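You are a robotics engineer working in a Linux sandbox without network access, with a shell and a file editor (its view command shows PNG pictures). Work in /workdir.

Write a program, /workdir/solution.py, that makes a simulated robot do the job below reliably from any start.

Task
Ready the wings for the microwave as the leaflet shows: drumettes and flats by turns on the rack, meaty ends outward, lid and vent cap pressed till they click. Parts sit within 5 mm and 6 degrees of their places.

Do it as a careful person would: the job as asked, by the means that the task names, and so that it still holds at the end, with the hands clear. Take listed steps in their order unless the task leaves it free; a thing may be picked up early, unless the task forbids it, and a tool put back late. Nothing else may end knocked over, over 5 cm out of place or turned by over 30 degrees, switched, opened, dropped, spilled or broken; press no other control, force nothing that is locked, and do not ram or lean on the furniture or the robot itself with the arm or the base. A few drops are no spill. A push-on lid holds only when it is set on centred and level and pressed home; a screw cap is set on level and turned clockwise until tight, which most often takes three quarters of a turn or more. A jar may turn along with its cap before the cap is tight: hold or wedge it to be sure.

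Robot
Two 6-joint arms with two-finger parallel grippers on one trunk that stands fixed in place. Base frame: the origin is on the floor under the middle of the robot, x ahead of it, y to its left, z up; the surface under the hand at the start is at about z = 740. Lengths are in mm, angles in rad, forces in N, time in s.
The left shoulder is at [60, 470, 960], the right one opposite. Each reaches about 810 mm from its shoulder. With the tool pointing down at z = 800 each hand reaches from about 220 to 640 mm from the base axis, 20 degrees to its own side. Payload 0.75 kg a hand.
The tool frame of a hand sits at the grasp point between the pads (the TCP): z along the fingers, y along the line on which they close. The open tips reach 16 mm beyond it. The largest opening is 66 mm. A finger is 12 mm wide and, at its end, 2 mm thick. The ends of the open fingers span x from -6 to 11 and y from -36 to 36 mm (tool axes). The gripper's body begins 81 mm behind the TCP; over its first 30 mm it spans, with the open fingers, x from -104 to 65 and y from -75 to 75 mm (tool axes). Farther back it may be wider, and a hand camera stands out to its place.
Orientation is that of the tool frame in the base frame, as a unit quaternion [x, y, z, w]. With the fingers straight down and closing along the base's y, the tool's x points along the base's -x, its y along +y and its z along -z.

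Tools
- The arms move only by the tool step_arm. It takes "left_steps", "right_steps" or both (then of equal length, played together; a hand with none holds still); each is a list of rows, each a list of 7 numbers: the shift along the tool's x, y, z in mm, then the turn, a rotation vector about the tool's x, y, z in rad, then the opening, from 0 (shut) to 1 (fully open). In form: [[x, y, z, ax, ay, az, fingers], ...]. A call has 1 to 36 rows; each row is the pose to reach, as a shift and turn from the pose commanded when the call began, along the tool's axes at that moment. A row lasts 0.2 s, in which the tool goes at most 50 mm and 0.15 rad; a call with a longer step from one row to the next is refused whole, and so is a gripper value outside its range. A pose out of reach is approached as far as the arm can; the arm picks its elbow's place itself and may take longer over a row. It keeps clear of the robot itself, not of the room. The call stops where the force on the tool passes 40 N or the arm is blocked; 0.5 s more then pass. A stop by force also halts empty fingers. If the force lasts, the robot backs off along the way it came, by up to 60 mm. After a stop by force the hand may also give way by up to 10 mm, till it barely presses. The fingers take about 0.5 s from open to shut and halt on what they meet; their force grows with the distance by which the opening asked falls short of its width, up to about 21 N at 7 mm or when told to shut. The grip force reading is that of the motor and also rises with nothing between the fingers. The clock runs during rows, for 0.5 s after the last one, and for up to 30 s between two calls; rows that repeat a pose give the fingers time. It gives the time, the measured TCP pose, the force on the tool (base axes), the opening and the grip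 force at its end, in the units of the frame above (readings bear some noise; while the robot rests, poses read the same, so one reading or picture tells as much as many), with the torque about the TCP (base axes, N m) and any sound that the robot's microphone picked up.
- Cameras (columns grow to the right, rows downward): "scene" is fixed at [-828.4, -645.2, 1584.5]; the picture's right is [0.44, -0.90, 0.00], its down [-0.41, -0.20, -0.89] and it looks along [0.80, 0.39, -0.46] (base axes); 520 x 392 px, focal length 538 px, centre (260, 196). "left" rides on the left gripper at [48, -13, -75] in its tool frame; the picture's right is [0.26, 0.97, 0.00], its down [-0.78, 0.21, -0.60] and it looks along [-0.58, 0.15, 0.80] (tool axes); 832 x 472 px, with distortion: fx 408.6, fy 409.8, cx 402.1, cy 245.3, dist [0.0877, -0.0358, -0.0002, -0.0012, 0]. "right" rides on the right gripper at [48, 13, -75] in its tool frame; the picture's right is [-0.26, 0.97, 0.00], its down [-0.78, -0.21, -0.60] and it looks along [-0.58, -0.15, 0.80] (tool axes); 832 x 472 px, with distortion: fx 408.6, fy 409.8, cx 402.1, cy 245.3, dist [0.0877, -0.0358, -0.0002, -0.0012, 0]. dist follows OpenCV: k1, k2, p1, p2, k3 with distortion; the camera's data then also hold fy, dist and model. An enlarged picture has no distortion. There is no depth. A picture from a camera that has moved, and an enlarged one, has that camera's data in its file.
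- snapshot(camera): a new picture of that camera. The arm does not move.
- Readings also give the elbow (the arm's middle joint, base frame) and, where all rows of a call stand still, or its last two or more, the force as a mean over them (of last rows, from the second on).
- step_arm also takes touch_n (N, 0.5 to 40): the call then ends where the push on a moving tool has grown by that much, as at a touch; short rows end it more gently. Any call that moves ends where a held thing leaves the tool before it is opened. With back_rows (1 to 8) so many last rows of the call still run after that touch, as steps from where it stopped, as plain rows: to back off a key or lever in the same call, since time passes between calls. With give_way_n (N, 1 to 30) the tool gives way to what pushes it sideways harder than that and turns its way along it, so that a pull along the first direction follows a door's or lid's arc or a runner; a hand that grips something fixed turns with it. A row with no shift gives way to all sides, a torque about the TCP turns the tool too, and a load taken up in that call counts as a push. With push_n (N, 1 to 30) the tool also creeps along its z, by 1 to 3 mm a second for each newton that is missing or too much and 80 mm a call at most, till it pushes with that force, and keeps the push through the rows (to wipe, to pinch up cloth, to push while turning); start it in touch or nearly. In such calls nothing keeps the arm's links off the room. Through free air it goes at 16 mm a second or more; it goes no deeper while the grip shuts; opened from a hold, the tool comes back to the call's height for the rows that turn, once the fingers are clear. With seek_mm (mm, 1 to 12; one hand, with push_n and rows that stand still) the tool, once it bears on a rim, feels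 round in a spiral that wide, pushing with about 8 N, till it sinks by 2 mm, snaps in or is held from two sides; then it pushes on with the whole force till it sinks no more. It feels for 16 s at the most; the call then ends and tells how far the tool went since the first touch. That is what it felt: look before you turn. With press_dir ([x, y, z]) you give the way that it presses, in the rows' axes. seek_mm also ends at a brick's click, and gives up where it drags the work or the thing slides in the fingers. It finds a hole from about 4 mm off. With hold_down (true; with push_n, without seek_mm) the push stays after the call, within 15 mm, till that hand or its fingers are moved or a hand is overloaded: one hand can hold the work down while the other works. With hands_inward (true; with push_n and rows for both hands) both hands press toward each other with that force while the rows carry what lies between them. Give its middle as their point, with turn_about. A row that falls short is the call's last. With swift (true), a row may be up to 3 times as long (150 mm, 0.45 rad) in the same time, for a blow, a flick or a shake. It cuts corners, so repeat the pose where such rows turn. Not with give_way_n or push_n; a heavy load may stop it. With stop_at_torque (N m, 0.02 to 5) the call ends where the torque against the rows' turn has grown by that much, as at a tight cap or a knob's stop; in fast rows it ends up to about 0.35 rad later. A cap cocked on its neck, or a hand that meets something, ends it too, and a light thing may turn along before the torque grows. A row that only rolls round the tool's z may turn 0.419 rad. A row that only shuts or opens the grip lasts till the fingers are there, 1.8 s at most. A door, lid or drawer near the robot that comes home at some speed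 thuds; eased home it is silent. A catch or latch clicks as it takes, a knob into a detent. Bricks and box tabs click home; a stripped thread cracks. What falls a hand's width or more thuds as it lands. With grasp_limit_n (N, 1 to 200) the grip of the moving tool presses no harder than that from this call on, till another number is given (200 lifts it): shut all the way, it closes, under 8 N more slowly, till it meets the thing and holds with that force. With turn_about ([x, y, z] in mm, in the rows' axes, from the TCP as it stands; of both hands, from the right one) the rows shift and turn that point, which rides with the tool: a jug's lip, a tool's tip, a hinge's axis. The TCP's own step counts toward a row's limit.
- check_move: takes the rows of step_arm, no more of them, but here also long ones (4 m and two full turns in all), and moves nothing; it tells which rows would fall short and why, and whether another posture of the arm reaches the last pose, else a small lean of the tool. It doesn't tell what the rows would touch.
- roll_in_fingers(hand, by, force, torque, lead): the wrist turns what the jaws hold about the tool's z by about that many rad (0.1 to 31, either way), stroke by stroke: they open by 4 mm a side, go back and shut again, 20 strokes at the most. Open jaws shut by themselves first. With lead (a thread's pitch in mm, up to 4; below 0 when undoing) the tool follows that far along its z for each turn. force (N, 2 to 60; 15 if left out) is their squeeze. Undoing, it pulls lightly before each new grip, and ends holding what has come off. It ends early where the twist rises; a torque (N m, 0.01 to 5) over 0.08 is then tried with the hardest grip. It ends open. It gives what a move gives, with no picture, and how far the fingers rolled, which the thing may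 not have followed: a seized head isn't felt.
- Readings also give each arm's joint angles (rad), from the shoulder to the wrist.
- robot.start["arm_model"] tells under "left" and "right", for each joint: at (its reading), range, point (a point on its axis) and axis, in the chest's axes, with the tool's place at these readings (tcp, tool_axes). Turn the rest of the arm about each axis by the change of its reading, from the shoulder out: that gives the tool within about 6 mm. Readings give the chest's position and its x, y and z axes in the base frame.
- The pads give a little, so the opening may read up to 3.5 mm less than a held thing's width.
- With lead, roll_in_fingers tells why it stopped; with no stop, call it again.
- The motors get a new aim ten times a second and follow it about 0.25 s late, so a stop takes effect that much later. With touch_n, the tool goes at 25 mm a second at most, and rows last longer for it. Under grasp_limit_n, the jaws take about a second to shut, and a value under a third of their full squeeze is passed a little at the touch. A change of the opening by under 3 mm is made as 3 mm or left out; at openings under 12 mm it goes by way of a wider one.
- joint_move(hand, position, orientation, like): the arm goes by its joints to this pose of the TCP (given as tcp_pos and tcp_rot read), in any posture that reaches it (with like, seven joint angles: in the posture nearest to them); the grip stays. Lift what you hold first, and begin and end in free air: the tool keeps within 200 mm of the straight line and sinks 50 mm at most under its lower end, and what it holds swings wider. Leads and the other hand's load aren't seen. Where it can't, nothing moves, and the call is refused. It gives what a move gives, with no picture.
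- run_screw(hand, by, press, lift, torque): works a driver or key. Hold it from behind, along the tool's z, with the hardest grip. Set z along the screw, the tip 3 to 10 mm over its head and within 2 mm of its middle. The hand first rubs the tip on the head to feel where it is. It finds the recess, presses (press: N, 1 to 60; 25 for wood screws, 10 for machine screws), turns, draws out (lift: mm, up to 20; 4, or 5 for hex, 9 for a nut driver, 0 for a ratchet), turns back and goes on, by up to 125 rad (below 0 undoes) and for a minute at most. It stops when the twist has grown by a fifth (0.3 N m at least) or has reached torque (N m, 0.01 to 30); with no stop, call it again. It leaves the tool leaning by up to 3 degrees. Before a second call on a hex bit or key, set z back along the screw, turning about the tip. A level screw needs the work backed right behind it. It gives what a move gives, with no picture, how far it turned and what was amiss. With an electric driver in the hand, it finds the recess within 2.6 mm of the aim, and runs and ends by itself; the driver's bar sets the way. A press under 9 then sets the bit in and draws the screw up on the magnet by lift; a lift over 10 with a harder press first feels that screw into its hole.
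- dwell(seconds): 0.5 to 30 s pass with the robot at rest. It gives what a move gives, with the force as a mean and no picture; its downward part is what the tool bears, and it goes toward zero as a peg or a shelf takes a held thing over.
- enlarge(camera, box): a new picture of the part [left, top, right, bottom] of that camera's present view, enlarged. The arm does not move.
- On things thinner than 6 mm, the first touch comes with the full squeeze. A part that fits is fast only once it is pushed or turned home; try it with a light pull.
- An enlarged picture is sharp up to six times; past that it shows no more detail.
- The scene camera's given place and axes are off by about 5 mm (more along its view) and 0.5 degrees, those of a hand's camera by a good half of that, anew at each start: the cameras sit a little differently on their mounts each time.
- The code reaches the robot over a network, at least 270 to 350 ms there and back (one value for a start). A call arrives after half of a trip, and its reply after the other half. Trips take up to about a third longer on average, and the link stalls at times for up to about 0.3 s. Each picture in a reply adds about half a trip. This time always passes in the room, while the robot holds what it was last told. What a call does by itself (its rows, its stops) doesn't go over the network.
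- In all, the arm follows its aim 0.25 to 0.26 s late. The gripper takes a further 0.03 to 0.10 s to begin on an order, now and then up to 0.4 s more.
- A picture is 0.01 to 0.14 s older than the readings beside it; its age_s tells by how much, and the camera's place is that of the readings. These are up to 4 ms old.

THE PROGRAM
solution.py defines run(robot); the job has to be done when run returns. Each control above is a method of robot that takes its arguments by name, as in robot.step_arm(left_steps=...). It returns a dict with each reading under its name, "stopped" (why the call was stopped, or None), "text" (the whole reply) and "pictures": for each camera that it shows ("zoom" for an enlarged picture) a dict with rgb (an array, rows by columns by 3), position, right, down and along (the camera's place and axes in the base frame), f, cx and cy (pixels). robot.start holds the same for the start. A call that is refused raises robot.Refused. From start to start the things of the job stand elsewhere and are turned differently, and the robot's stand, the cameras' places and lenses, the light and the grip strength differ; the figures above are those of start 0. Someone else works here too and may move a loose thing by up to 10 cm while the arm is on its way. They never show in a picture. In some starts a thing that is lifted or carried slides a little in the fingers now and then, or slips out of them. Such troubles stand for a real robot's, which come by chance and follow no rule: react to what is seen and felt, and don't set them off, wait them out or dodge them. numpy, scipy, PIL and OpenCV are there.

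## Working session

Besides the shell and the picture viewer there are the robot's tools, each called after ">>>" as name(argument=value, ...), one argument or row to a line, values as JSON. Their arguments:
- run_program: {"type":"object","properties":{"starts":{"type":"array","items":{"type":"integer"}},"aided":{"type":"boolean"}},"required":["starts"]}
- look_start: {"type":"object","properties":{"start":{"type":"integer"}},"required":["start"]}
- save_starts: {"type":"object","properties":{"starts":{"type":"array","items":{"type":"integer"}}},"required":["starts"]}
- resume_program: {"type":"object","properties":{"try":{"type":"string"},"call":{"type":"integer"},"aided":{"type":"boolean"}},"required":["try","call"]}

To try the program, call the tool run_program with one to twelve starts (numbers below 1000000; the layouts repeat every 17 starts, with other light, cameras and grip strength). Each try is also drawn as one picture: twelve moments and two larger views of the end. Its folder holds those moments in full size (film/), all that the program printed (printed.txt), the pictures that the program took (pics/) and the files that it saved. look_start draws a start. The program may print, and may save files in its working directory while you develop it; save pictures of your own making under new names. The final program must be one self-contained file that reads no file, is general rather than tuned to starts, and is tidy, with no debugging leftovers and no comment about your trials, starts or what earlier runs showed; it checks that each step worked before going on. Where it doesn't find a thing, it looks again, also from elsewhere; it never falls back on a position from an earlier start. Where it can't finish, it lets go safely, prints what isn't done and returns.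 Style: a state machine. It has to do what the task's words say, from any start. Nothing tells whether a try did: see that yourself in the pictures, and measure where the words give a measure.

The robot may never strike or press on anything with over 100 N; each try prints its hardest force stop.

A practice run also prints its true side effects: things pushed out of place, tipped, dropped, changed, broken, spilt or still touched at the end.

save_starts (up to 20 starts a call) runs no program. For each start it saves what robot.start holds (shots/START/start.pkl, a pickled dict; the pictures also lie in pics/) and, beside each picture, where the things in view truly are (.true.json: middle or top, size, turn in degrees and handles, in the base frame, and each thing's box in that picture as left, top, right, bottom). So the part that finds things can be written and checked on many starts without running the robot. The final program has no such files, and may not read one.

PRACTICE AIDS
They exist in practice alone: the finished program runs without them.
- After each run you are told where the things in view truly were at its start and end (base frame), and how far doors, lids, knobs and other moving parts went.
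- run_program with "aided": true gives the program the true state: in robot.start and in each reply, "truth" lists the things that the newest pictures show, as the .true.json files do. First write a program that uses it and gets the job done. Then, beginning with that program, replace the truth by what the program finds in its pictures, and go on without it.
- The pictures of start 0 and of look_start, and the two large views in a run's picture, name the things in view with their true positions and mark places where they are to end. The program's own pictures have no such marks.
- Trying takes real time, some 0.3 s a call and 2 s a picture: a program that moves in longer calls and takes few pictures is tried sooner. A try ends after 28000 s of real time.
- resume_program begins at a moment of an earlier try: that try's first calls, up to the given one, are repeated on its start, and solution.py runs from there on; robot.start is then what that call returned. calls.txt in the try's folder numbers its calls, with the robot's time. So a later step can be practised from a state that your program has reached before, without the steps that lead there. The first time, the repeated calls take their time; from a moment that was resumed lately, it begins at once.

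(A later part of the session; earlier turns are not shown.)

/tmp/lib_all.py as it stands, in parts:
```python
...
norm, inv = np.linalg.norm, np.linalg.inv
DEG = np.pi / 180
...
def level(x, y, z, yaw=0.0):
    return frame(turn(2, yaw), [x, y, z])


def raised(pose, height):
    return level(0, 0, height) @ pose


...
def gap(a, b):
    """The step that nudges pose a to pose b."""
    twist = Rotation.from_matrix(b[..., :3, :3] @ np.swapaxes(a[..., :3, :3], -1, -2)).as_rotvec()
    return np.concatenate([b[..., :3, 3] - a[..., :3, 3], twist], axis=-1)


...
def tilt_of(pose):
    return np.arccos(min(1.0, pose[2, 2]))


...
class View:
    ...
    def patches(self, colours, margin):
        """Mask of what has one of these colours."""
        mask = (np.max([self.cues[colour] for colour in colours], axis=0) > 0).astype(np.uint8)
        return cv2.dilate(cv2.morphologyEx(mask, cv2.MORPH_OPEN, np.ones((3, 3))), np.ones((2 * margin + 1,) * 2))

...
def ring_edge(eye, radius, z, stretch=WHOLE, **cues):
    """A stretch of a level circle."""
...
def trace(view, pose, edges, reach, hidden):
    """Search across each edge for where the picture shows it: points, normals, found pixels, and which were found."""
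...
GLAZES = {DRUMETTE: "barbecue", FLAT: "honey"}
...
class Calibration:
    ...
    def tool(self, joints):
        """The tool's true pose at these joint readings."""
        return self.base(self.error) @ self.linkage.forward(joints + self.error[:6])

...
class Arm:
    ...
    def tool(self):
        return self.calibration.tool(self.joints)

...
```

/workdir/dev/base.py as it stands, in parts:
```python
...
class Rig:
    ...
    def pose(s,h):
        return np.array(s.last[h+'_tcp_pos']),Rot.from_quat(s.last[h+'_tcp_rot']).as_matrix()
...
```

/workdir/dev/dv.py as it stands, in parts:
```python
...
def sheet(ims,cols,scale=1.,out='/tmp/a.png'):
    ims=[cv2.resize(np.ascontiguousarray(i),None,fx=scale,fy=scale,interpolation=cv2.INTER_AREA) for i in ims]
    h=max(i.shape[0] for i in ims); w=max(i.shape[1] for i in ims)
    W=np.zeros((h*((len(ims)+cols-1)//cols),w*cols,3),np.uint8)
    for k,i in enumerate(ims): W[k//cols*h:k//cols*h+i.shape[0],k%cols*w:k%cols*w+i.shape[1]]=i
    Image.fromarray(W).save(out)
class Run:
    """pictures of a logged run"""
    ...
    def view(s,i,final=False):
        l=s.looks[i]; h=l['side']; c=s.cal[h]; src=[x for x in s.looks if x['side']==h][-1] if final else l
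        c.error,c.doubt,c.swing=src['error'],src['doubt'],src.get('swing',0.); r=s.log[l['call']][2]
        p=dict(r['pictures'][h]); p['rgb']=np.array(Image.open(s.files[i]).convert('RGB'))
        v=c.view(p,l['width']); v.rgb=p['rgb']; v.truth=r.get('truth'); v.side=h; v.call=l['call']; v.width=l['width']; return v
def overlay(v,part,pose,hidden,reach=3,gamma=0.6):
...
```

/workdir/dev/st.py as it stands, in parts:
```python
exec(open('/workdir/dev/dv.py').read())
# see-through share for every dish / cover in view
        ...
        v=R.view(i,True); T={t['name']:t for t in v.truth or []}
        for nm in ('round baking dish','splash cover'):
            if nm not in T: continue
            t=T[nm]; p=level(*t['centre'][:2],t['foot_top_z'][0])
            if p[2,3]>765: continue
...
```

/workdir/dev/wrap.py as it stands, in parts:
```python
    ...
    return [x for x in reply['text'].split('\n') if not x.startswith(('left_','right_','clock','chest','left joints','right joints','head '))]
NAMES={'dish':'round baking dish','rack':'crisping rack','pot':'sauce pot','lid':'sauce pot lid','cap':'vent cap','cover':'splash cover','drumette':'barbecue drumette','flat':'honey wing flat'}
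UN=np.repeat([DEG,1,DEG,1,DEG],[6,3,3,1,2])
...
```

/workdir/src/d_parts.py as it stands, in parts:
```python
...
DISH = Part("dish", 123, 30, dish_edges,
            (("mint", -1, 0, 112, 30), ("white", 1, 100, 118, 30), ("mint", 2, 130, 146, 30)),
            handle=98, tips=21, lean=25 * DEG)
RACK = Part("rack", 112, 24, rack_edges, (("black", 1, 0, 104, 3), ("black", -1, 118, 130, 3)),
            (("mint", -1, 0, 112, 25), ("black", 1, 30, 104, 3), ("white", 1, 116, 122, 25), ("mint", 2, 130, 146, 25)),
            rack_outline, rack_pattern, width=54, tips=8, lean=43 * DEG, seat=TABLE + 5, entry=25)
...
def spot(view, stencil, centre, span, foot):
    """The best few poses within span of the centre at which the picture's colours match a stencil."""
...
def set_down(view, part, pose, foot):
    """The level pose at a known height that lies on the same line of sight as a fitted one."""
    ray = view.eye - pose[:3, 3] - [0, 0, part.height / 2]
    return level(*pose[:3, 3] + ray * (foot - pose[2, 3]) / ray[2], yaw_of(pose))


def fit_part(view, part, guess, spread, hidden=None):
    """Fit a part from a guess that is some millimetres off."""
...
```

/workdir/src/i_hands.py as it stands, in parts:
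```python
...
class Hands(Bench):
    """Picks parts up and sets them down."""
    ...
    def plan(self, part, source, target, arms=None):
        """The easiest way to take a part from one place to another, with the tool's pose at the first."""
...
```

```bash
cd /workdir; python3 dev/chk.py 040; grep -n -E "STATE|SETBACK|dragged|approach|aligned" runs/040_start42/trace.txt | cut -c1-170 | head -60; echo; head -75 runs/040_start49/trace.txt | cut -c1-170
```

```text
040_start42 rack 289.8/z752 pot 443.7/z764 lid 208.8/z751 cover 474.4/z787 cap 259.7/z748 | bbhbbhhh 00077777 off 201.6 218.7 108.1 248.0 280.7 136.6 167.8 214.1 yaw -178 9 -180 -128 53 51 46 44 z 760,762
040_start46 rack 1.0/z757 pot 1.0/z773 lid 0.0/z802 cover 1.0/z809 cap 0.0/z854 | bhbhbhbh 01234567 off 1.8 1.1 1.7 1.4 1.3 0.9 0.9 0.2 yaw 1 1 1 1 0 2 2 0 z 765,767
040_start48 rack 3.6/z757 pot 0.0/z773 lid 0.0/z802 cover 2.2/z809 cap 0.0/z854 | bhbhbhbh 01234567 off 1.9 1.2 1.0 2.1 0.7 0.3 1.0 2.2 yaw 1 1 0 1 0 0 1 1 z 765,767
040_start49 rack 4.1/z757 pot 1.0/z773 lid 0.0/z802 cover 2.2/z809 cap 0.0/z854 | bhbhbhbh 01234567 off 1.1 2.1 2.1 0.6 1.2 0.6 0.5 0.6 yaw 1 2 3 1 2 2 2 2 z 765,767
040_start51 rack 4.1/z757 pot 1.0/z773 lid 0.0/z802 cover 1.4/z809 cap 0.0/z854 | bhbhbhbh 01234567 off 1.7 1.6 2.5 0.7 0.7 1.6 1.7 0.7 yaw 1 1 4 2 2 1 4 3 z 765,767
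1:0 L-1 STATE looking round cpu 1
26:83 L23 aligned [np.float64(0.59), np.float64(-1.37)]
33:92 L26 STATE dish in reach cpu 17
36:108 L31 approach right dish tool [517. -57. 778.] lean 11 q [ 0.75  1.25  0.62 -0.03  1.1  -0.24]
38:116 L31 dragged right 98 [-130.   95.]
43:142 L38 aligned [np.float64(0.56), np.float64(-1.41)]
44:142 L38 STATE rack in the dish cpu 23
47:151 L40 SETBACK the rack or its place is out of reach
48:151 L40 STATE rack in the dish cpu 24
54:182 L48 aligned [np.float64(0.63), np.float64(-1.41)]
55:182 L48 SETBACK the rack or its place is out of reach
56:182 L48 STATE rack in the dish cpu 27
62:214 L56 aligned [np.float64(0.58), np.float64(-1.42)]
63:214 L56 SETBACK the rack or its place is out of reach
64:214 L56 STATE rack in the dish cpu 31
70:246 L64 aligned [np.float64(0.57), np.float64(-1.42)]
71:246 L64 SETBACK the rack or its place is out of reach
72:246 L64 STATE rack in the dish cpu 34
78:278 L72 aligned [np.float64(0.64), np.float64(-1.41)]
79:278 L72 SETBACK the rack or its place is out of reach
80:278 L72 STATE rack in the dish cpu 37
86:310 L80 aligned [np.float64(0.55), np.float64(-1.41)]
87:310 L80 SETBACK the rack or its place is out of reach
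88:310 L80 STATE rack in the dish cpu 40
94:342 L88 aligned [np.float64(0.64), np.float64(-1.39)]
95:342 L88 SETBACK the rack or its place is out of reach
96:342 L88 STATE rack in the dish cpu 43
102:374 L96 aligned [np.float64(0.54), np.float64(-1.38)]
103:374 L96 SETBACK the rack or its place is out of reach
104:374 L96 STATE rack in the dish cpu 46
110:406 L104 aligned [np.float64(0.63), np.float64(-1.4)]
111:406 L104 SETBACK the rack or its place is out of reach
112:406 L104 STATE rack in the dish cpu 50
118:438 L112 aligned [np.float64(0.66), np.float64(-1.39)]
119:438 L112 SETBACK the rack or its place is out of reach

0 L-1 STATE looking round cpu 1
5 L0   sight left rack [675.2 312.3 740. ] err [ 5.2 32.3  0. ] yaw 5.6 tilt 0.0/0 0.76/288
8 L1   sight left rack [681.9 292.5 740. ] err [11.9 12.5  0. ] yaw 2.0 tilt 0.0/0 0.83/452
11 L2   sight left rack [681.9 293.5 740. ] err [11.9 13.5  0. ] yaw 0.9 tilt 0.0/0 0.61/380
14 L3   sight left rack [680.1 293.6 740. ] err [10.1 13.6  0. ] yaw 1.7 tilt 0.0/0 0.71/452
17 L4   sight left rack [681.  293.9 740. ] err [11.  13.9  0. ] yaw 1.4 tilt 0.0/0 0.65/411
20 L5   sight left rack [680. 294. 740.] err [10. 14.  0.] yaw 1.4 tilt 0.0/0 0.70/445
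23 L6   sight left rack [680.4 293.8 740. ] err [10.4 13.8  0. ] yaw 1.3 tilt 0.0/0 0.74/474
26 L7   sight left rack [680.7 294.  740. ] err [10.7 14.   0. ] yaw 1.4 tilt 0.0/0 0.90/555
30 L8   sight left rack [680.3 294.2 740. ] err [10.3 14.2  0. ] yaw 1.3 tilt 0.0/0 0.79/494
35 L9   sight right dish [443.1 -39.8 740. ] err [-22.9 -31.8   0. ] yaw -4.0 tilt 0.0/0 0.60/31
38 L10   sight right dish [459.  -30.4 740. ] err [ -7.  -22.4   0. ] yaw -4.0 tilt 0.0/0 0.67/66
41 L11   sight right dish [439.4 -39.4 740. ] err [-26.6 -31.4   0. ] yaw -3.9 tilt 0.0/0 0.53/51 0.58/56
44 L12   sight right dish [450.2 -40.  740. ] err [-15.8 -32.    0. ] yaw -3.9 tilt 0.0/0 0.61/54
47 L13   sight right dish [447.4 -53.5 740. ] err [-18.6 -45.5   0. ] yaw -3.9 tilt 0.0/0 0.63/63
50 L14   sight right dish [455.8 -42.3 740. ] err [-10.2 -34.3   0. ] yaw -3.8 tilt 0.0/0 0.73/60
54 L15   sight right dish [479.1 -28.9 740. ] err [ 13.1 -20.9   0. ] yaw -4.0 tilt 0.0/0 0.39/37 0.71/73
58 L16   sight right dish [467.3  -2.9 740. ] err [1.3 5.1 0. ] yaw -3.9 tilt 0.0/0 1.00/78
61 L17   sight right dish [470.1  -5.8 740. ] err [4.1 2.2 0. ] yaw -4.4 tilt 0.0/0 0.89/90
64 L18   sight right dish [471.2  -6.6 740. ] err [5.2 1.4 0. ] yaw -4.2 tilt 0.0/0 0.98/86
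67 L19   sight right dish [471.7  -4.8 740. ] err [5.7 3.2 0. ] yaw -4.2 tilt 0.0/0 0.78/74
70 L20   sight right dish [472.5  -4.6 740. ] err [6.5 3.4 0. ] yaw -4.2 tilt 0.0/0 0.88/98
73 L21   sight right dish [472.6  -4.8 740. ] err [6.6 3.2 0. ] yaw -4.4 tilt 0.0/0 0.95/84
76 L22   sight right dish [472.7  -5.1 740. ] err [6.7 2.9 0. ] yaw -4.3 tilt 0.0/0 0.80/86
79 L23   sight right dish [473.3  -3.6 740. ] err [7.3 4.4 0. ] yaw -4.3 tilt 0.0/0 0.65/63
82 L24   sight right dish [471.7  -5.3 740. ] err [5.7 2.7 0. ] yaw -4.3 tilt 0.0/0 0.77/82
85 L25   sight right dish [472.7  -4.7 740. ] err [6.7 3.3 0. ] yaw -4.3 tilt 0.0/0 0.78/78
88 L26   sight right dish [473.2  -5.7 740. ] err [7.2 2.3 0. ] yaw -4.3 tilt 0.0/0 0.75/80
88 L26 SETBACK the dish is too hard to see
88 L26 STATE looking round cpu 17
93 L27   sight left rack [680.5 294.  740. ] err [10.5 14.   0. ] yaw 1.4 tilt 0.0/0 0.85/511
98 L28   sight right dish [443.3 -40.4 740. ] err [-22.7 -32.4   0. ] yaw -3.9 tilt 0.0/0 0.58/31
101 L29   sight right dish [460.4 -28.9 740. ] err [ -5.6 -20.9   0. ] yaw -4.0 tilt 0.0/0 0.57/56
104 L30   sight right dish None 0.48/47 0.51/49
107 L31   sight right dish [464.6 -31.9 740. ] err [ -1.4 -23.9   0. ] yaw -4.0 tilt 0.0/0 0.71/63
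111 L32   sight right dish [460.8 -41.  740. ] err [ -5.2 -33.    0. ] yaw -3.9 tilt 0.0/0 0.62/53
114 L33   sight right dish [448. -53. 740.] err [-18. -45.   0.] yaw -4.0 tilt 0.0/0 0.64/67
117 L34   sight right dish [480.1 -28.3 740. ] err [ 14.1 -20.3   0. ] yaw -4.0 tilt 0.0/0 0.45/49 0.56/57
121 L35   sight right dish [458.8 -18.9 740. ] err [ -7.2 -10.9   0. ] yaw -4.0 tilt 0.0/0 0.73/57
125 L36   sight right dish [470.5 -20.4 740. ] err [  4.5 -12.4   0. ] yaw -6.3 tilt 0.0/0 0.90/97
128 L37   sight right dish [463.6 -29.6 740. ] err [ -2.4 -21.6   0. ] yaw -4.0 tilt 0.0/0 0.34/32 0.68/65
132 L38   sight right dish [472.3  -5.6 740. ] err [6.3 2.4 0. ] yaw -1.7 tilt 0.0/0 1.00/86
135 L39   sight right dish [471.3  -6.3 740. ] err [5.3 1.7 0. ] yaw -2.0 tilt 0.0/0 0.79/73
138 L40   sight right dish [471.   -5.4 740. ] err [5.  2.6 0. ] yaw -1.8 tilt 0.0/0 0.78/83
142 L41   sight right dish [471.7  -4.9 740. ] err [5.7 3.1 0. ] yaw -1.6 tilt 0.0/0 0.89/91
146 L42   sight right dish [472.6  -5.1 740. ] err [6.6 2.9 0. ] yaw -1.7 tilt 0.0/0 0.96/87
149 L43   sight right dish [472.4  -4.3 740. ] err [6.4 3.7 0. ] yaw -1.7 tilt 0.0/0 0.68/75
152 L44   sight right dish [472.8  -4.4 740. ] err [6.8 3.6 0. ] yaw -1.4 tilt 0.0/0 0.79/76
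155 L45   sight right dish [473.5  -5.2 740. ] err [7.5 2.8 0. ] yaw -1.4 tilt 0.0/0 0.62/68
155 L45 SETBACK the dish is too hard to see
155 L45 STATE looking round cpu 25
160 L46   sight left rack [680.6 293.8 740. ] err [10.6 13.8  0. ] yaw 1.4 tilt 0.0/0 0.83/506
165 L47   sight right dish [443.3 -40.5 740. ] err [-22.7 -32.5   0. ] yaw -3.9 tilt 0.0/0 0.65/34
168 L48   sight right dish [461.1 -29.  740. ] err [ -4.9 -21.    0. ] yaw -4.0 tilt 0.0/0 0.57/55
171 L49   sight right dish [438.6 -38.7 740. ] err [-27.4 -30.7   0. ] yaw -4.0 tilt 0.0/0 0.52/50 0.57/55
174 L50   sight right dish [449.5 -39.7 740. ] err [-16.5 -31.7   0. ] yaw -3.9 tilt 0.0/0 0.62/55
177 L51   sight right dish [447.2 -53.5 740. ] err [-18.8 -45.5   0. ] yaw -3.9 tilt 0.0/0 0.61/61
180 L52   sight right dish [455.1 -42.7 740. ] err [-10.9 -34.7   0. ] yaw -3.8 tilt 0.0/0 0.73/60
184 L53   sight right dish [464.7 -18.4 740. ] err [ -1.3 -10.4   0. ] yaw -5.9 tilt 0.0/0 0.41/42 0.89/91
188 L54   sight right dish [469.1  -3.6 740. ] err [3.1 4.4 0. ] yaw -3.9 tilt 0.0/0 0.91/79
192 L55   sight right dish [471.8  -6.1 740. ] err [5.8 1.9 0. ] yaw -4.2 tilt 0.0/0 0.95/84
195 L56   sight right dish [471.4  -6.  740. ] err [5.4 2.  0. ] yaw -4.1 tilt 0.0/0 0.84/95
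198 L57   sight right dish [471.7  -6.  740. ] err [5.7 2.  0. ] yaw -4.1 tilt 0.0/0 0.79/81
201 L58   sight right dish [471.1  -6.6 740. ] err [5.1 1.4 0. ] yaw -4.1 tilt 0.0/0 0.60/63
204 L59   sight right dish [472.4  -5.2 740. ] err [6.4 2.8 0. ] yaw -4.1 tilt 0.0/0 0.91/81
207 L60   sight right dish [472.8  -4.8 740. ] err [6.8 3.2 0. ] yaw -4.0 tilt 0.0/0 0.83/95
210 L61   sight right dish [473.7  -3.3 740. ] err [7.7 4.7 0. ] yaw -4.0 tilt 0.0/0 0.66/64
213 L62   sight right dish [472.3  -5.1 740. ] err [6.3 2.9 0. ] yaw -4.0 tilt 0.0/0 0.72/76
216 L63   sight right dish [473.   -4.7 740. ] err [7.  3.3 0. ] yaw -3.9 tilt 0.0/0 0.80/78
219 L64   sight right dish [473.4  -4.8 740. ] err [7.4 3.2 0. ] yaw -3.9 tilt 0.0/0 0.86/93
222 L65   sight right dish [472.9  -4.5 740. ] err [6.9 3.5 0. ] yaw -3.9 tilt 0.0/0 0.91/82
227 L66   sight left dish [482.1   2.8 740. ] err [16.1 10.8  0. ] yaw -3.9 tilt 0.0/0 0.86/84
232 L67   sight right dish [473.1  -4.7 740. ] err [7.1 3.3 0. ] yaw -3.9 tilt 0.0/0 0.90/81
232 L67 aligned [np.float64(-1.06), np.float64(-0.02)]
235 L68   sight right pot [ 407.5 -232.4  740. ] err [8.5 1.6 0. ] yaw 20.0 tilt 0.0/0 0.99/142
```

```bash
cd /workdir; cat > /tmp/v.py <<'E'
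exec(open('/workdir/dev/dv.py').read())
L={}
for f in sorted(glob.glob('runs/0[2-4]*/log.pkl')):
    try: log,looks=pickle.load(open(f,'rb'))
    except: continue
    s=int(f.split('start')[1].split('/')[0]); T={}
    tr=[]
    for n,k,x in log:
        for t in x.get('truth') or []:
            if t['name']=='crisping rack' and t['foot_top_z'][0]<741 and t['tilt']<2:
                if not tr or norm(np.array(t['centre'][:2])-tr[-1])>20: tr.append(np.array(t['centre'][:2]))
    if tr: L[s]=[(p.tolist(),round(norm(p-[60,470]))) for p in tr[:3]]
for s in sorted(L,key=lambda s:s%17): print(s%17,s,L[s])
R=Run('040_start49')
ims=[]
for i in (9,10,12,13):
    v=R.view(i)
    g=list(spot(v,DISH.stencil,np.array([466,-8,740.]),140,740))[0]
    f=fit_part(v,DISH,g,[13,13,12,.064,.064,.05],v.hidden); print(g[:3,3],f.share,f.pose[:3,3],tilt_of(f.pose)/DEG)
    ims.append(overlay(v,DISH,f.pose,v.hidden))
print(R.looks[-1]['side'],[l for l in R.looks if l['side']=='right'][-1]['error']/np.repeat([DEG,1,DEG,1,DEG],[6,3,3,1,2]))
sheet(ims,2)
E
python3 /tmp/v.py
```

```text
0 0 [([681.0, 302.0], 643)]
0 51 [([681.0, 302.0], 643)]
1 1 [([647.0, 197.0], 647)]
1 35 [([647.0, 197.0], 647)]
2 19 [([627.0, 172.0], 641)]
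2 36 [([627.0, 172.0], 641)]
3 20 [([614.0, 288.0], 583)]
3 37 [([614.0, 288.0], 583)]
4 21 [([660.0, 337.0], 615)]
4 38 [([660.0, 337.0], 615)]
5 22 [([708.0, 340.0], 661)]
5 39 [([708.0, 340.0], 661)]
6 23 [([688.0, 242.0], 668)]
6 40 [([688.0, 242.0], 668)]
7 24 [([676.0, 185.0], 679)]
7 41 [([676.0, 185.0], 679)]
8 8 [([734.0, 224.0], 717)]
8 42 [([734.0, 224.0], 717), ([709.0, 130.0], 733)]
9 26 [([667.0, 307.0], 629)]
9 43 [([667.0, 307.0], 629)]
10 27 [([700.0, 278.0], 668)]
10 44 [([700.0, 278.0], 668)]
11 28 [([658.0, 195.0], 658)]
11 45 [([658.0, 195.0], 658)]
12 12 [([675.0, 158.0], 690)]
12 46 [([675.0, 159.0], 689)]
13 30 [([658.0, 240.0], 641)]
13 47 [([658.0, 240.0], 641)]
14 14 [([694.0, 221.0], 681)]
14 48 [([694.0, 222.0], 681)]
15 32 [([670.0, 280.0], 639)]
15 49 [([670.0, 280.0], 639)]
16 33 [([558.0, 290.0], 530)]
[448. -34. 740.] 0.6346153846153846 [443.77 -37.86 735.81] 3.333574533085403
[460. -34. 740.] 0.7010309278350515 [462.2  -30.08 737.7 ] 3.7130121690356717
[460. -34. 740.] 0.3855421686746988 [460.33 -44.94 739.05] 2.4220448503307614
[452. -46. 740.] 0.66 [454.67 -43.87 727.77] 1.3603258329906682
right [ 0.03  0.03 -0.04  0.74 -2.91  0.75 -4.86  0.85  3.5  -0.1  -0.23 -0.02  1.22 -0.03 -0.05]
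```

View /tmp/a.png

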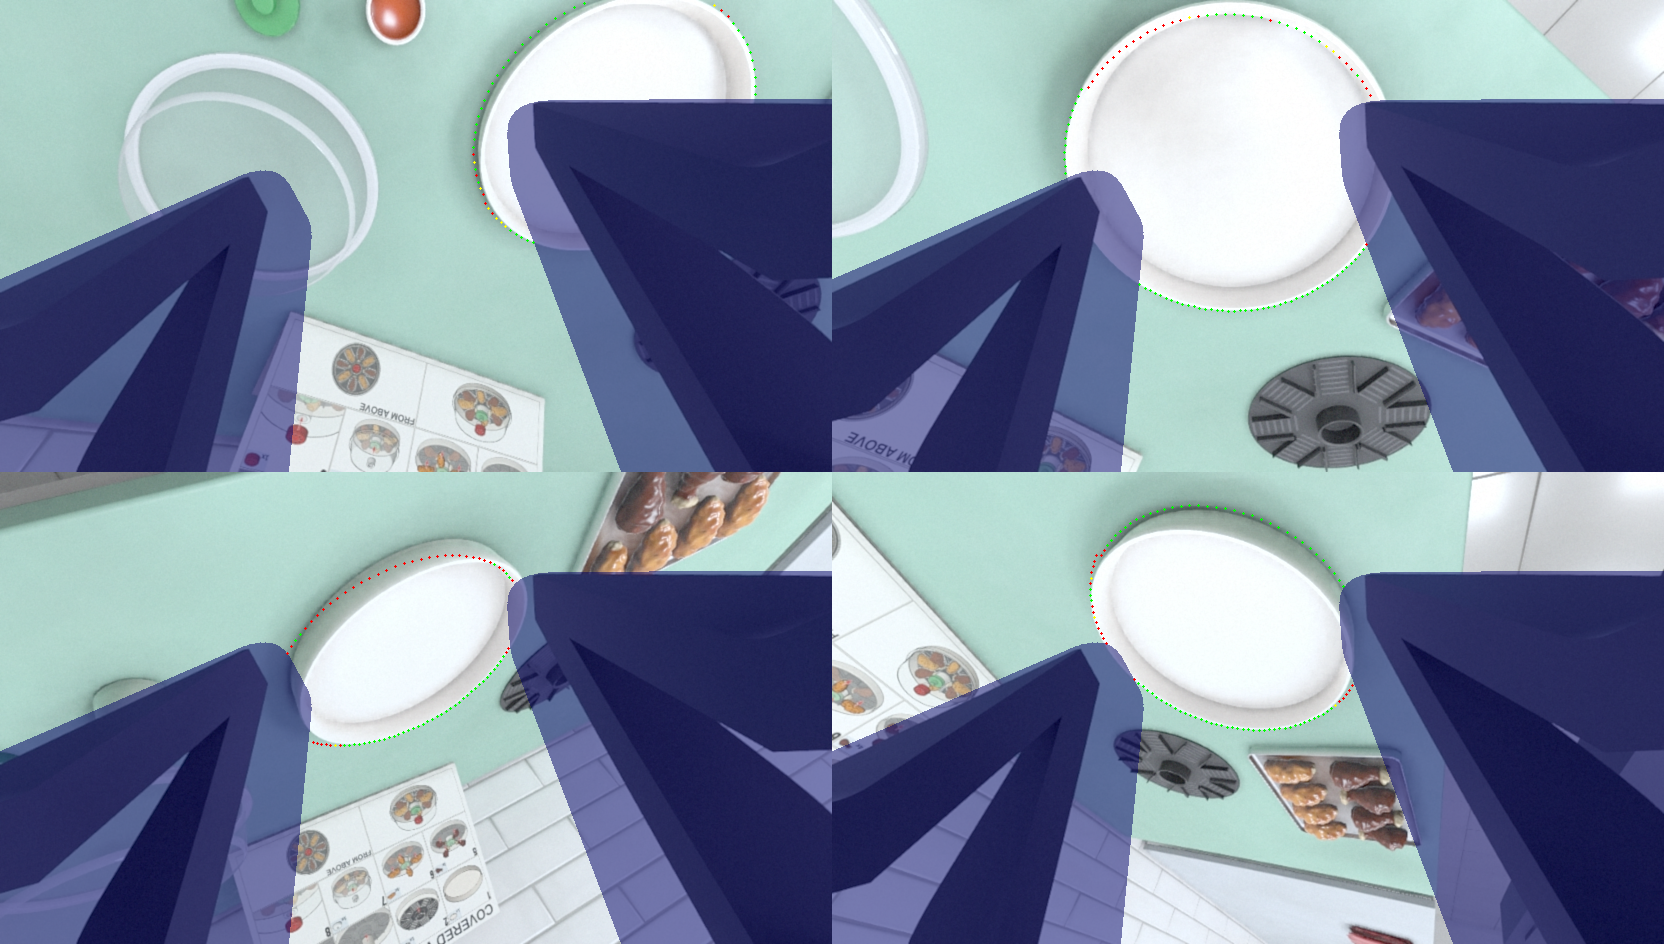

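```bash
cd /workdir; cat > /tmp/v.py <<'E'
exec(open('/workdir/dev/dv.py').read())
R=Run('040_start49')
for i in list(range(9,17))+list(range(28,39)):
    v=R.view(i); tv=R.view(i,True); T=v.pose@inv(tv.pose)@level(472.5,-4.8,740)
    out=[]
    for dz in (0,-20,20):
        for g in list(spot(v,DISH.stencil,np.array([466,-8,740.]),140,740+dz))[:1]:
            f=fit_part(v,DISH,g,[13,13,12,.064,.064,.05],v.hidden); out.append('%.2f/%.0f'%(f.share,norm(gap(T,f.pose)[:3])))
    f=fit_part(v,DISH,T,[13,13,12,.064,.064,.05],v.hidden)
    print(i,T[:3,3].round(),'tilt %.1f'%(tilt_of(T)/DEG),out,'true %.2f'%f.share)
E
python3 /tmp/v.py; grep -l "too hard" runs/0[23]*/printed.txt; for f in runs/03[2-4]*/trace.txt runs/040*/trace.txt; do echo $f $(grep -m1 aligned $f | cut -d' ' -f2); done
```

```text
9 [445. -30. 733.] tilt 3.2 ['0.63/9', '0.60/8', '0.55/11'] true 0.62
10 [459. -30. 739.] tilt 3.2 ['0.70/4', '0.66/4', '0.57/6'] true 0.65
11 [446.  -7. 734.] tilt 1.7 ['0.49/28', '0.56/22', '0.57/71'] true 0.66
12 [475. -29. 734.] tilt 3.2 ['0.39/22', '0.67/6', '0.49/36'] true 0.81
13 [463. -32. 725.] tilt 3.3 ['0.66/15', '0.64/14', '0.48/29'] true 0.83
14 [448. -20. 738.] tilt 2.1 ['0.61/20', '0.38/25', '0.65/37'] true 0.58
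15 [470. -25. 746.] tilt 2.9 ['0.72/1', '0.46/72', '0.64/16'] true 0.68
16 [457. -17. 736.] tilt 3.0 ['1.00/1', '1.00/1', '1.00/1'] true 0.99
28 [445. -30. 733.] tilt 3.2 ['0.58/9', '0.58/7', '0.61/10'] true 0.62
29 [459. -30. 739.] tilt 3.2 ['0.66/4', '0.67/4', '0.69/1'] true 0.58
30 [446.  -7. 734.] tilt 1.8 ['0.47/28', '0.55/16', '0.51/53'] true 0.61
31 [473. -29. 733.] tilt 3.3 ['0.45/18', '0.60/4', '0.44/46'] true 0.74
32 [452. -22. 737.] tilt 2.3 ['0.58/22', '0.58/7', '0.75/27'] true 0.63
33 [463. -32. 725.] tilt 3.3 ['0.69/18', '0.61/16', '0.42/53'] true 0.62
34 [470. -25. 746.] tilt 2.9 ['0.46/6', '0.55/14', '0.62/16'] true 0.37
35 [457. -17. 736.] tilt 3.0 ['1.00/1', '1.00/1', '1.00/1'] true 0.99
36 [469. -34. 740.] tilt 3.3 ['0.90/0', '0.89/0', '0.61/14'] true 0.87
37 [467. -17. 734.] tilt 1.8 ['0.65/11', '0.84/1', '0.69/13'] true 0.84
38 [477. -12. 740.] tilt 0.6 ['1.00/1', '1.00/1', '1.00/1'] true 1.00
runs/024_start22/printed.txt
runs/025_start39/printed.txt
runs/032_start22/trace.txt L22
runs/032_start33/trace.txt L26
runs/032_start39/trace.txt L25
runs/032_start41/trace.txt L23
runs/033_start35/trace.txt L21
runs/033_start36/trace.txt L22
runs/033_start37/trace.txt L21
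runs/033_start38/trace.txt L23
runs/034_start37/trace.txt L21
runs/034_start40/trace.txt L21
runs/034_start42/trace.txt L21
runs/034_start43/trace.txt L23
runs/034_start44/trace.txt L20
runs/034_start45/trace.txt L21
runs/040_start42/trace.txt L23
runs/040_start46/trace.txt L20
runs/040_start48/trace.txt L21
runs/040_start49/trace.txt L67
runs/040_start51/trace.txt L22
```

```bash
cd /workdir; cat > dev/d1.py <<'E'
exec(open('/workdir/dev/dv.py').read())
import re
V={'A':lambda eye:[ring_edge(eye,123,30,(-1,-.12),green=1),ring_edge(eye,120,30,(-.12,1),grey=1)],
   'B':lambda eye:[ring_edge(eye,123,30,(-1,-.12),green=1),ring_edge(eye,120,30,(-.12,1),grey=1),ring_edge(eye,123,30,(0.1,1),grey=-1)],
   'C':lambda eye:[ring_edge(eye,123,30,(-1,0.02),green=1),ring_edge(eye,123,0,(0.08,1),green=1)],
   'D':lambda eye:[ring_edge(eye,123,30,(-1,0.02),green=1),ring_edge(eye,123,30,(0.02,1),grey=-1)],
   'E':lambda eye:[ring_edge(eye,123,30,(-1,0.02),green=1),ring_edge(eye,123,30,(0.02,1),grey=-1),ring_edge(eye,123,0,(0.08,1),green=1)]}
rng=np.random.default_rng(0)
for run in sys.argv[1:]:
    R=Run(run); rows={k:[] for k in V}
    for line in open(R.dir+'/trace.txt'):
        m=re.match(r'\d+ L(\d+) +sight (\w+) dish',line)
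        if 'STATE rack in' in line: break
        if not m: continue
        v=R.view(int(m[1]),True); t=[t for t in v.truth if t['name']=='round baking dish']
        if not t or v.side!='right': continue
        T=np.array([*t[0]['centre'][:2],740]); g=level(*T+[*rng.normal(0,4,2),0])
        for k,e in V.items():
            f=fit_part(v,replace(DISH,edges=e),g,[13,13,12,.064,.064,.05],v.hidden); rows[k].append([f.share,*(f.pose[:3,3]-T),tilt_of(f.pose)/DEG])
    out=[]
    for k,r in rows.items():
        r=np.array(r); d=norm(r[:,1:4]-np.r_[np.median(r[:,1:3],0),0],axis=1)
        out.append('%s sh %.2f/%.2f z%+.1f d %.1f/%.1f'%(k,r[:,0].mean(),r[:,0].min(),np.median(r[:,3]),np.median(d),d.max()))
    print(run,len(r),' | '.join(out))
E
python3 dev/d1.py 040_start49 040_start42 040_start46 040_start48 040_start51 034_start37 034_start40 034_start44 032_start22 032_start39 033_start35
```

```text
040_start49 61 A sh 0.72/0.38 z+0.2 d 1.1/16.5 | B sh 0.75/0.33 z+0.2 d 0.7/13.1 | C sh 0.81/0.48 z+0.1 d 1.7/14.1 | D sh 0.93/0.45 z+0.4 d 0.8/13.1 | E sh 0.80/0.28 z+0.4 d 0.8/8.8
040_start42 19 A sh 0.87/0.63 z+0.2 d 0.8/1.5 | B sh 0.85/0.63 z+0.1 d 0.8/2.5 | C sh 0.91/0.74 z-0.2 d 2.1/8.6 | D sh 0.92/0.65 z+0.1 d 0.8/6.0 | E sh 0.83/0.55 z+0.0 d 0.7/6.2
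040_start46 19 A sh 0.94/0.66 z+0.1 d 0.7/1.8 | B sh 0.91/0.62 z+0.1 d 0.6/1.8 | C sh 0.93/0.78 z+0.2 d 1.3/5.0 | D sh 0.94/0.67 z+0.2 d 0.7/2.9 | E sh 0.81/0.41 z+0.2 d 0.9/8.4
040_start48 20 A sh 0.88/0.62 z+0.8 d 1.0/9.6 | B sh 0.87/0.62 z+0.8 d 1.0/9.6 | C sh 0.88/0.71 z+0.8 d 1.2/8.6 | D sh 0.95/0.85 z+0.8 d 1.0/3.8 | E sh 0.85/0.50 z+0.8 d 1.0/3.8
040_start51 17 A sh 0.89/0.76 z+0.2 d 0.5/8.3 | B sh 0.89/0.76 z+0.1 d 0.4/9.2 | C sh 0.87/0.60 z-0.2 d 2.0/8.2 | D sh 0.96/0.89 z+0.3 d 0.6/7.4 | E sh 0.77/0.51 z+0.2 d 0.9/6.7
034_start37 15 A sh 0.94/0.70 z+0.2 d 0.3/2.0 | B sh 0.93/0.57 z+0.2 d 0.3/1.9 | C sh 0.89/0.52 z-0.2 d 1.7/9.0 | D sh 0.98/0.94 z+0.2 d 0.4/1.6 | E sh 0.87/0.58 z+0.2 d 0.4/1.6
034_start40 20 A sh 0.76/0.51 z+0.3 d 1.0/10.0 | B sh 0.77/0.51 z+0.3 d 0.7/10.4 | C sh 0.86/0.63 z+0.2 d 1.9/14.4 | D sh 0.94/0.76 z+0.4 d 0.6/7.5 | E sh 0.83/0.39 z+0.4 d 0.7/5.2
034_start44 15 A sh 0.84/0.62 z+0.2 d 0.5/6.2 | B sh 0.85/0.56 z+0.3 d 0.6/6.1 | C sh 0.85/0.61 z-0.1 d 2.3/8.3 | D sh 0.90/0.58 z+0.2 d 0.7/6.5 | E sh 0.78/0.38 z+0.2 d 0.8/6.7
032_start22 17 A sh 0.82/0.48 z-0.0 d 0.6/5.0 | B sh 0.82/0.48 z-0.0 d 0.5/5.1 | C sh 0.79/0.52 z+0.0 d 2.6/14.7 | D sh 0.92/0.59 z+0.3 d 0.6/9.3 | E sh 0.75/0.48 z+0.3 d 0.6/11.7
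032_start39 20 A sh 0.74/0.00 z+0.3 d 0.9/14.6 | B sh 0.76/0.00 z+0.3 d 0.8/14.5 | C sh 0.74/0.00 z+0.1 d 2.0/14.7 | D sh 0.85/0.00 z+0.3 d 0.7/14.3 | E sh 0.70/0.00 z+0.3 d 1.0/14.6
033_start35 17 A sh 0.92/0.73 z+0.3 d 0.4/1.6 | B sh 0.89/0.51 z+0.3 d 0.3/6.8 | C sh 0.87/0.68 z+0.2 d 1.3/3.5 | D sh 0.93/0.63 z+0.3 d 0.5/2.3 | E sh 0.83/0.55 z+0.3 d 0.5/1.8
```

```bash
cd /workdir; cat > dev/d2.py <<'E'
exec(open('/workdir/dev/dv.py').read())
import re
V={'A':lambda eye:[ring_edge(eye,123,30,(-1,-.12),green=1),ring_edge(eye,120,30,(-.12,1),grey=1)],
   'B':lambda eye:[ring_edge(eye,123,30,(-1,0.02),green=1),ring_edge(eye,120,30,(0.02,1),grey=1),ring_edge(eye,123,30,(0.02,1),grey=-1)],
   'D':lambda eye:[ring_edge(eye,123,30,(-1,0.02),green=1),ring_edge(eye,123,30,(0.02,1),grey=-1)]}
rng=np.random.default_rng(0)
for run in sys.argv[1:]:
    R=Run(run); rows={k:[] for k in V}; on=False; sides=[]
    for line in open(R.dir+'/trace.txt'):
        m=re.match(r'\d+ L(\d+) +sight (\w+) dish',line)
        on|='STATE rack in' in line
        if not m or not on: continue
        v=R.view(int(m[1])); t=[t for t in v.truth if t['name']=='round baking dish']
        if not t: continue
        T=np.array([*t[0]['centre'][:2],740]); hid=v.hidden|v.patches(GLAZES.values(),6)
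        ref=fit_part(v,DISH,level(*T),[13,13,1.5,.008,.008,.05],hid)
        if ref.count<16: continue
        g=level(*ref.pose[:3,3]+[*rng.normal(0,4,2),0]); sides.append(v.side)
        for k,e in V.items():
            f=fit_part(v,replace(DISH,edges=e),g,[6,6,1.5,.008,.008,.05],hid); p=set_down(v,DISH,f.pose,740); rows[k].append([f.share,*(p[:2,3]-T[:2])])
    out=[]; sides=np.array(sides)
    for k,r in rows.items():
        r=np.array(r); d=np.concatenate([norm(r[sides==s,1:3]-np.median(r[sides==s,1:3],0),axis=1) for s in set(sides)])
        out.append('%s sh %.2f/%.2f lo%d d %.1f/%.1f/%.1f'%(k,r[:,0].mean(),r[:,0].min(),(r[:,0]<.55).sum(),np.median(d),np.percentile(d,90),d.max()))
    print(run,len(r),' | '.join(out))
E
python3 dev/d2.py 040_start49 040_start46 040_start48 040_start51 034_start37 034_start40 034_start44 032_start22 032_start39 033_start35
```

```text
040_start49 34 A sh 0.90/0.10 lo2 d 0.4/1.1/6.5 | B sh 0.88/0.11 lo3 d 0.5/1.4/8.2 | D sh 0.88/0.08 lo2 d 0.5/2.0/6.7
040_start46 46 A sh 0.85/0.23 lo4 d 0.3/1.0/10.1 | B sh 0.81/0.24 lo6 d 0.4/1.1/6.0 | D sh 0.82/0.23 lo5 d 0.4/2.2/5.4
040_start48 40 A sh 0.86/0.14 lo3 d 0.5/1.3/6.7 | B sh 0.82/0.12 lo6 d 0.5/1.6/6.7 | D sh 0.82/0.13 lo6 d 0.5/2.2/5.7
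040_start51 38 A sh 0.86/0.06 lo4 d 0.5/1.3/13.1 | B sh 0.86/0.22 lo2 d 0.5/1.3/4.0 | D sh 0.87/0.20 lo2 d 0.5/2.9/4.4
034_start37 29 A sh 0.93/0.64 lo0 d 0.4/0.7/1.2 | B sh 0.94/0.72 lo0 d 0.3/0.9/2.8 | D sh 0.93/0.55 lo0 d 0.4/1.0/2.8
034_start40 57 A sh 0.82/0.11 lo6 d 0.5/1.5/11.2 | B sh 0.81/0.15 lo5 d 0.5/1.1/7.4 | D sh 0.79/0.15 lo11 d 0.5/3.2/7.5
034_start44 30 A sh 0.83/0.10 lo5 d 0.3/4.3/9.2 | B sh 0.81/0.05 lo4 d 0.3/3.8/9.0 | D sh 0.87/0.05 lo2 d 0.3/1.1/8.3
032_start22 66 A sh 0.81/0.05 lo11 d 0.6/4.4/12.2 | B sh 0.81/0.06 lo10 d 0.5/2.6/13.4 | D sh 0.82/0.03 lo9 d 0.5/3.2/14.1
032_start39 97 A sh 0.85/0.08 lo8 d 0.4/1.1/10.7 | B sh 0.89/0.14 lo5 d 0.5/1.6/7.4 | D sh 0.90/0.21 lo5 d 0.5/1.6/6.8
033_start35 51 A sh 0.87/0.18 lo3 d 0.4/0.9/6.5 | B sh 0.83/0.15 lo5 d 0.5/1.0/6.7 | D sh 0.84/0.17 lo7 d 0.5/3.3/4.7
```

```bash
cd /workdir; cat > /tmp/v.py <<'E'
exec(open('/workdir/dev/dv.py').read())
import re
D=replace(DISH,edges=lambda eye:[ring_edge(eye,123,30,(-1,0.02),green=1),ring_edge(eye,123,30,(0.02,1),grey=-1)])
for run in '040_start49 040_start42 040_start46 040_start48 040_start51 034_start37 034_start40 034_start44 032_start22 032_start39 033_start35 032_start33'.split():
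  R=Run(run); out=[]
  rs=[i for i,l in enumerate(R.looks) if l['side']=='right'][:8]
  e0=R.looks[rs[0]]
  for i in rs:
    tv=R.view(i,True); t=[t for t in tv.truth if t['name']=='round baking dish']
    if not t: continue
    ref=fit_part(tv,D,level(*t[0]['centre'][:2],740),[13,13,1.5,.008,.008,.05],tv.hidden)
    R.looks[i]=dict(R.looks[i],error=e0['error'],doubt=e0['doubt'],swing=0.)
    v=R.view(i); T=v.pose@inv(tv.pose)@ref.pose; o=[]
    for P in (DISH,D):
        for g in list(spot(v,DISH.stencil,T[:3,3],140,740))[:1]:
            f=fit_part(v,P,g,[13,13,12,.064,.064,.05],v.hidden); o.append('%.2f/%.0f'%(f.share,norm(gap(T,f.pose)[:3])))
    out.append('>'.join(o))
  print(run,'  '.join(out))
E
python3 /tmp/v.py
```

```text
040_start49 0.58/7>0.92/0  0.65/5>0.88/0  0.44/31>0.96/1  0.44/21>0.99/0  0.66/15>0.49/11  0.61/20>0.94/0  0.73/1>0.95/0  1.00/0>1.00/0
040_start42 0.84/0>0.95/1  0.64/2>0.97/0  0.63/21>0.56/17  0.49/62>0.54/60  0.91/0>0.98/0  0.48/80>0.49/80  0.66/16>0.40/8  0.98/0>0.91/0
040_start46 0.91/1>0.98/0  0.99/0>1.00/0  0.91/0>0.98/0  1.00/0>0.52/9  0.50/13>0.77/0  0.99/0>0.91/0  0.72/22>0.66/21  0.74/2>0.99/0
040_start48 0.74/1>0.87/1  0.92/1>0.95/0  0.57/24>0.43/20  0.95/1>0.63/9  0.85/1>0.98/0  0.51/22>0.43/49  0.59/15>0.52/9  0.95/0>0.99/0
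040_start51 0.60/10>0.97/1  0.84/0>0.71/3  0.52/36>0.99/0  0.89/0>0.97/0  0.66/16>0.57/12  0.55/20>0.52/17  0.98/0>0.96/0  0.99/1>1.00/0
034_start37 0.65/4>0.97/1  0.99/0>0.99/0  0.44/46>0.44/56  0.54/22>0.55/21  0.58/53>0.59/53  0.67/18>0.59/18  0.89/0>0.98/0  0.99/0>0.99/0
034_start40 0.76/6>0.95/5  0.62/2>0.95/0  0.91/0>0.99/0  0.32/14>0.51/8  0.95/0>0.61/8  0.93/1>0.95/0  0.89/0>1.00/0  0.96/0>0.97/0
034_start44 0.80/3>0.93/3  0.82/1>0.85/0  0.90/0>0.98/0  0.93/0>1.00/0  0.78/0>0.44/7  0.93/4>0.61/2  0.32/23>0.48/9  1.00/0>1.00/0
032_start22   0.90/2>1.00/0  0.86/0>0.92/0  0.84/0>0.90/0  0.45/16>0.94/0  0.91/0>0.98/0  0.92/1>0.88/1  0.80/4>0.96/0
032_start39   0.94/1>1.00/2      0.82/2>0.98/1  0.78/1>0.85/1  0.84/0>0.91/0  1.00/1>0.95/0
033_start35 0.71/1>0.83/0  0.98/0>1.00/0  0.89/0>0.99/0  0.99/0>0.92/0  0.91/0>0.99/0  0.56/25>0.58/32  0.98/0>0.96/0  0.99/0>0.99/0
032_start33 0.61/19>0.94/13  0.79/1>0.74/1  0.31/27>0.37/22  0.25/28>0.46/8  0.53/18>0.46/15  0.91/1>0.55/3  0.97/0>0.63/5  1.00/0>1.00/0
```

```bash
cd /workdir; grep -h "approach left rack" runs/0[2-4]*start{8,42,12,46,41}/trace.txt | cut -c1-150; cat > /tmp/v.py <<'E'
exec(open('/workdir/dev/dv.py').read())
R=Run('040_start42')
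class Rb:
    start=R.start; Refused=Exception
for h in ('left','right'): Rb.start['pictures'][h]['rgb']=np.array(Image.open(R.dir+'/pics/000_%s.png'%h).convert('RGB'))
H=Hands(Rb); H.places[DISH]=level(440,-30,740)
for d in range(640,740,10):
    p=level(*(np.array([60,470])+d*np.array([.9,-.436])),740); c=H.plan(RACK,p,p); c2=H.plan(RACK,p,raised(H.places[DISH],5))
    print(d,'%.1f %.1f'%(c.cost,c2.cost),np.arccos(-c.tool[2,2])/DEG)
E
python3 /tmp/v.py
```

```text
122 L32 approach left rack tool [727. 232. 765.] lean 43 q [-0.36  1.38  0.55  0.02  0.47  0.01]
152 L38 approach left rack tool [673. 153. 766.] lean 38 q [-0.45  1.29  0.71 -0.03  0.51 -0.05]
185 L43 approach left rack tool [675. 154. 766.] lean 38 q [-0.45  1.28  0.71 -0.03  0.51 -0.04]
150 L39 approach left rack tool [666. 178. 766.] lean 33 q [-0.41  1.25  0.75 -0.15  0.54  0.12]
640 0.4 0.4 19.11111111111111
650 0.5 0.5 23.88888888888889
660 0.6 0.6 28.66666666666666
670 0.6 0.6 28.66666666666666
680 0.8 0.8 33.44444444444445
690 0.9 0.9 38.22222222222223
700 1.5 1.2 43.0
710 2.1 1.6 43.0
720 4.0 2.6 43.0
730 inf inf 0.0
```

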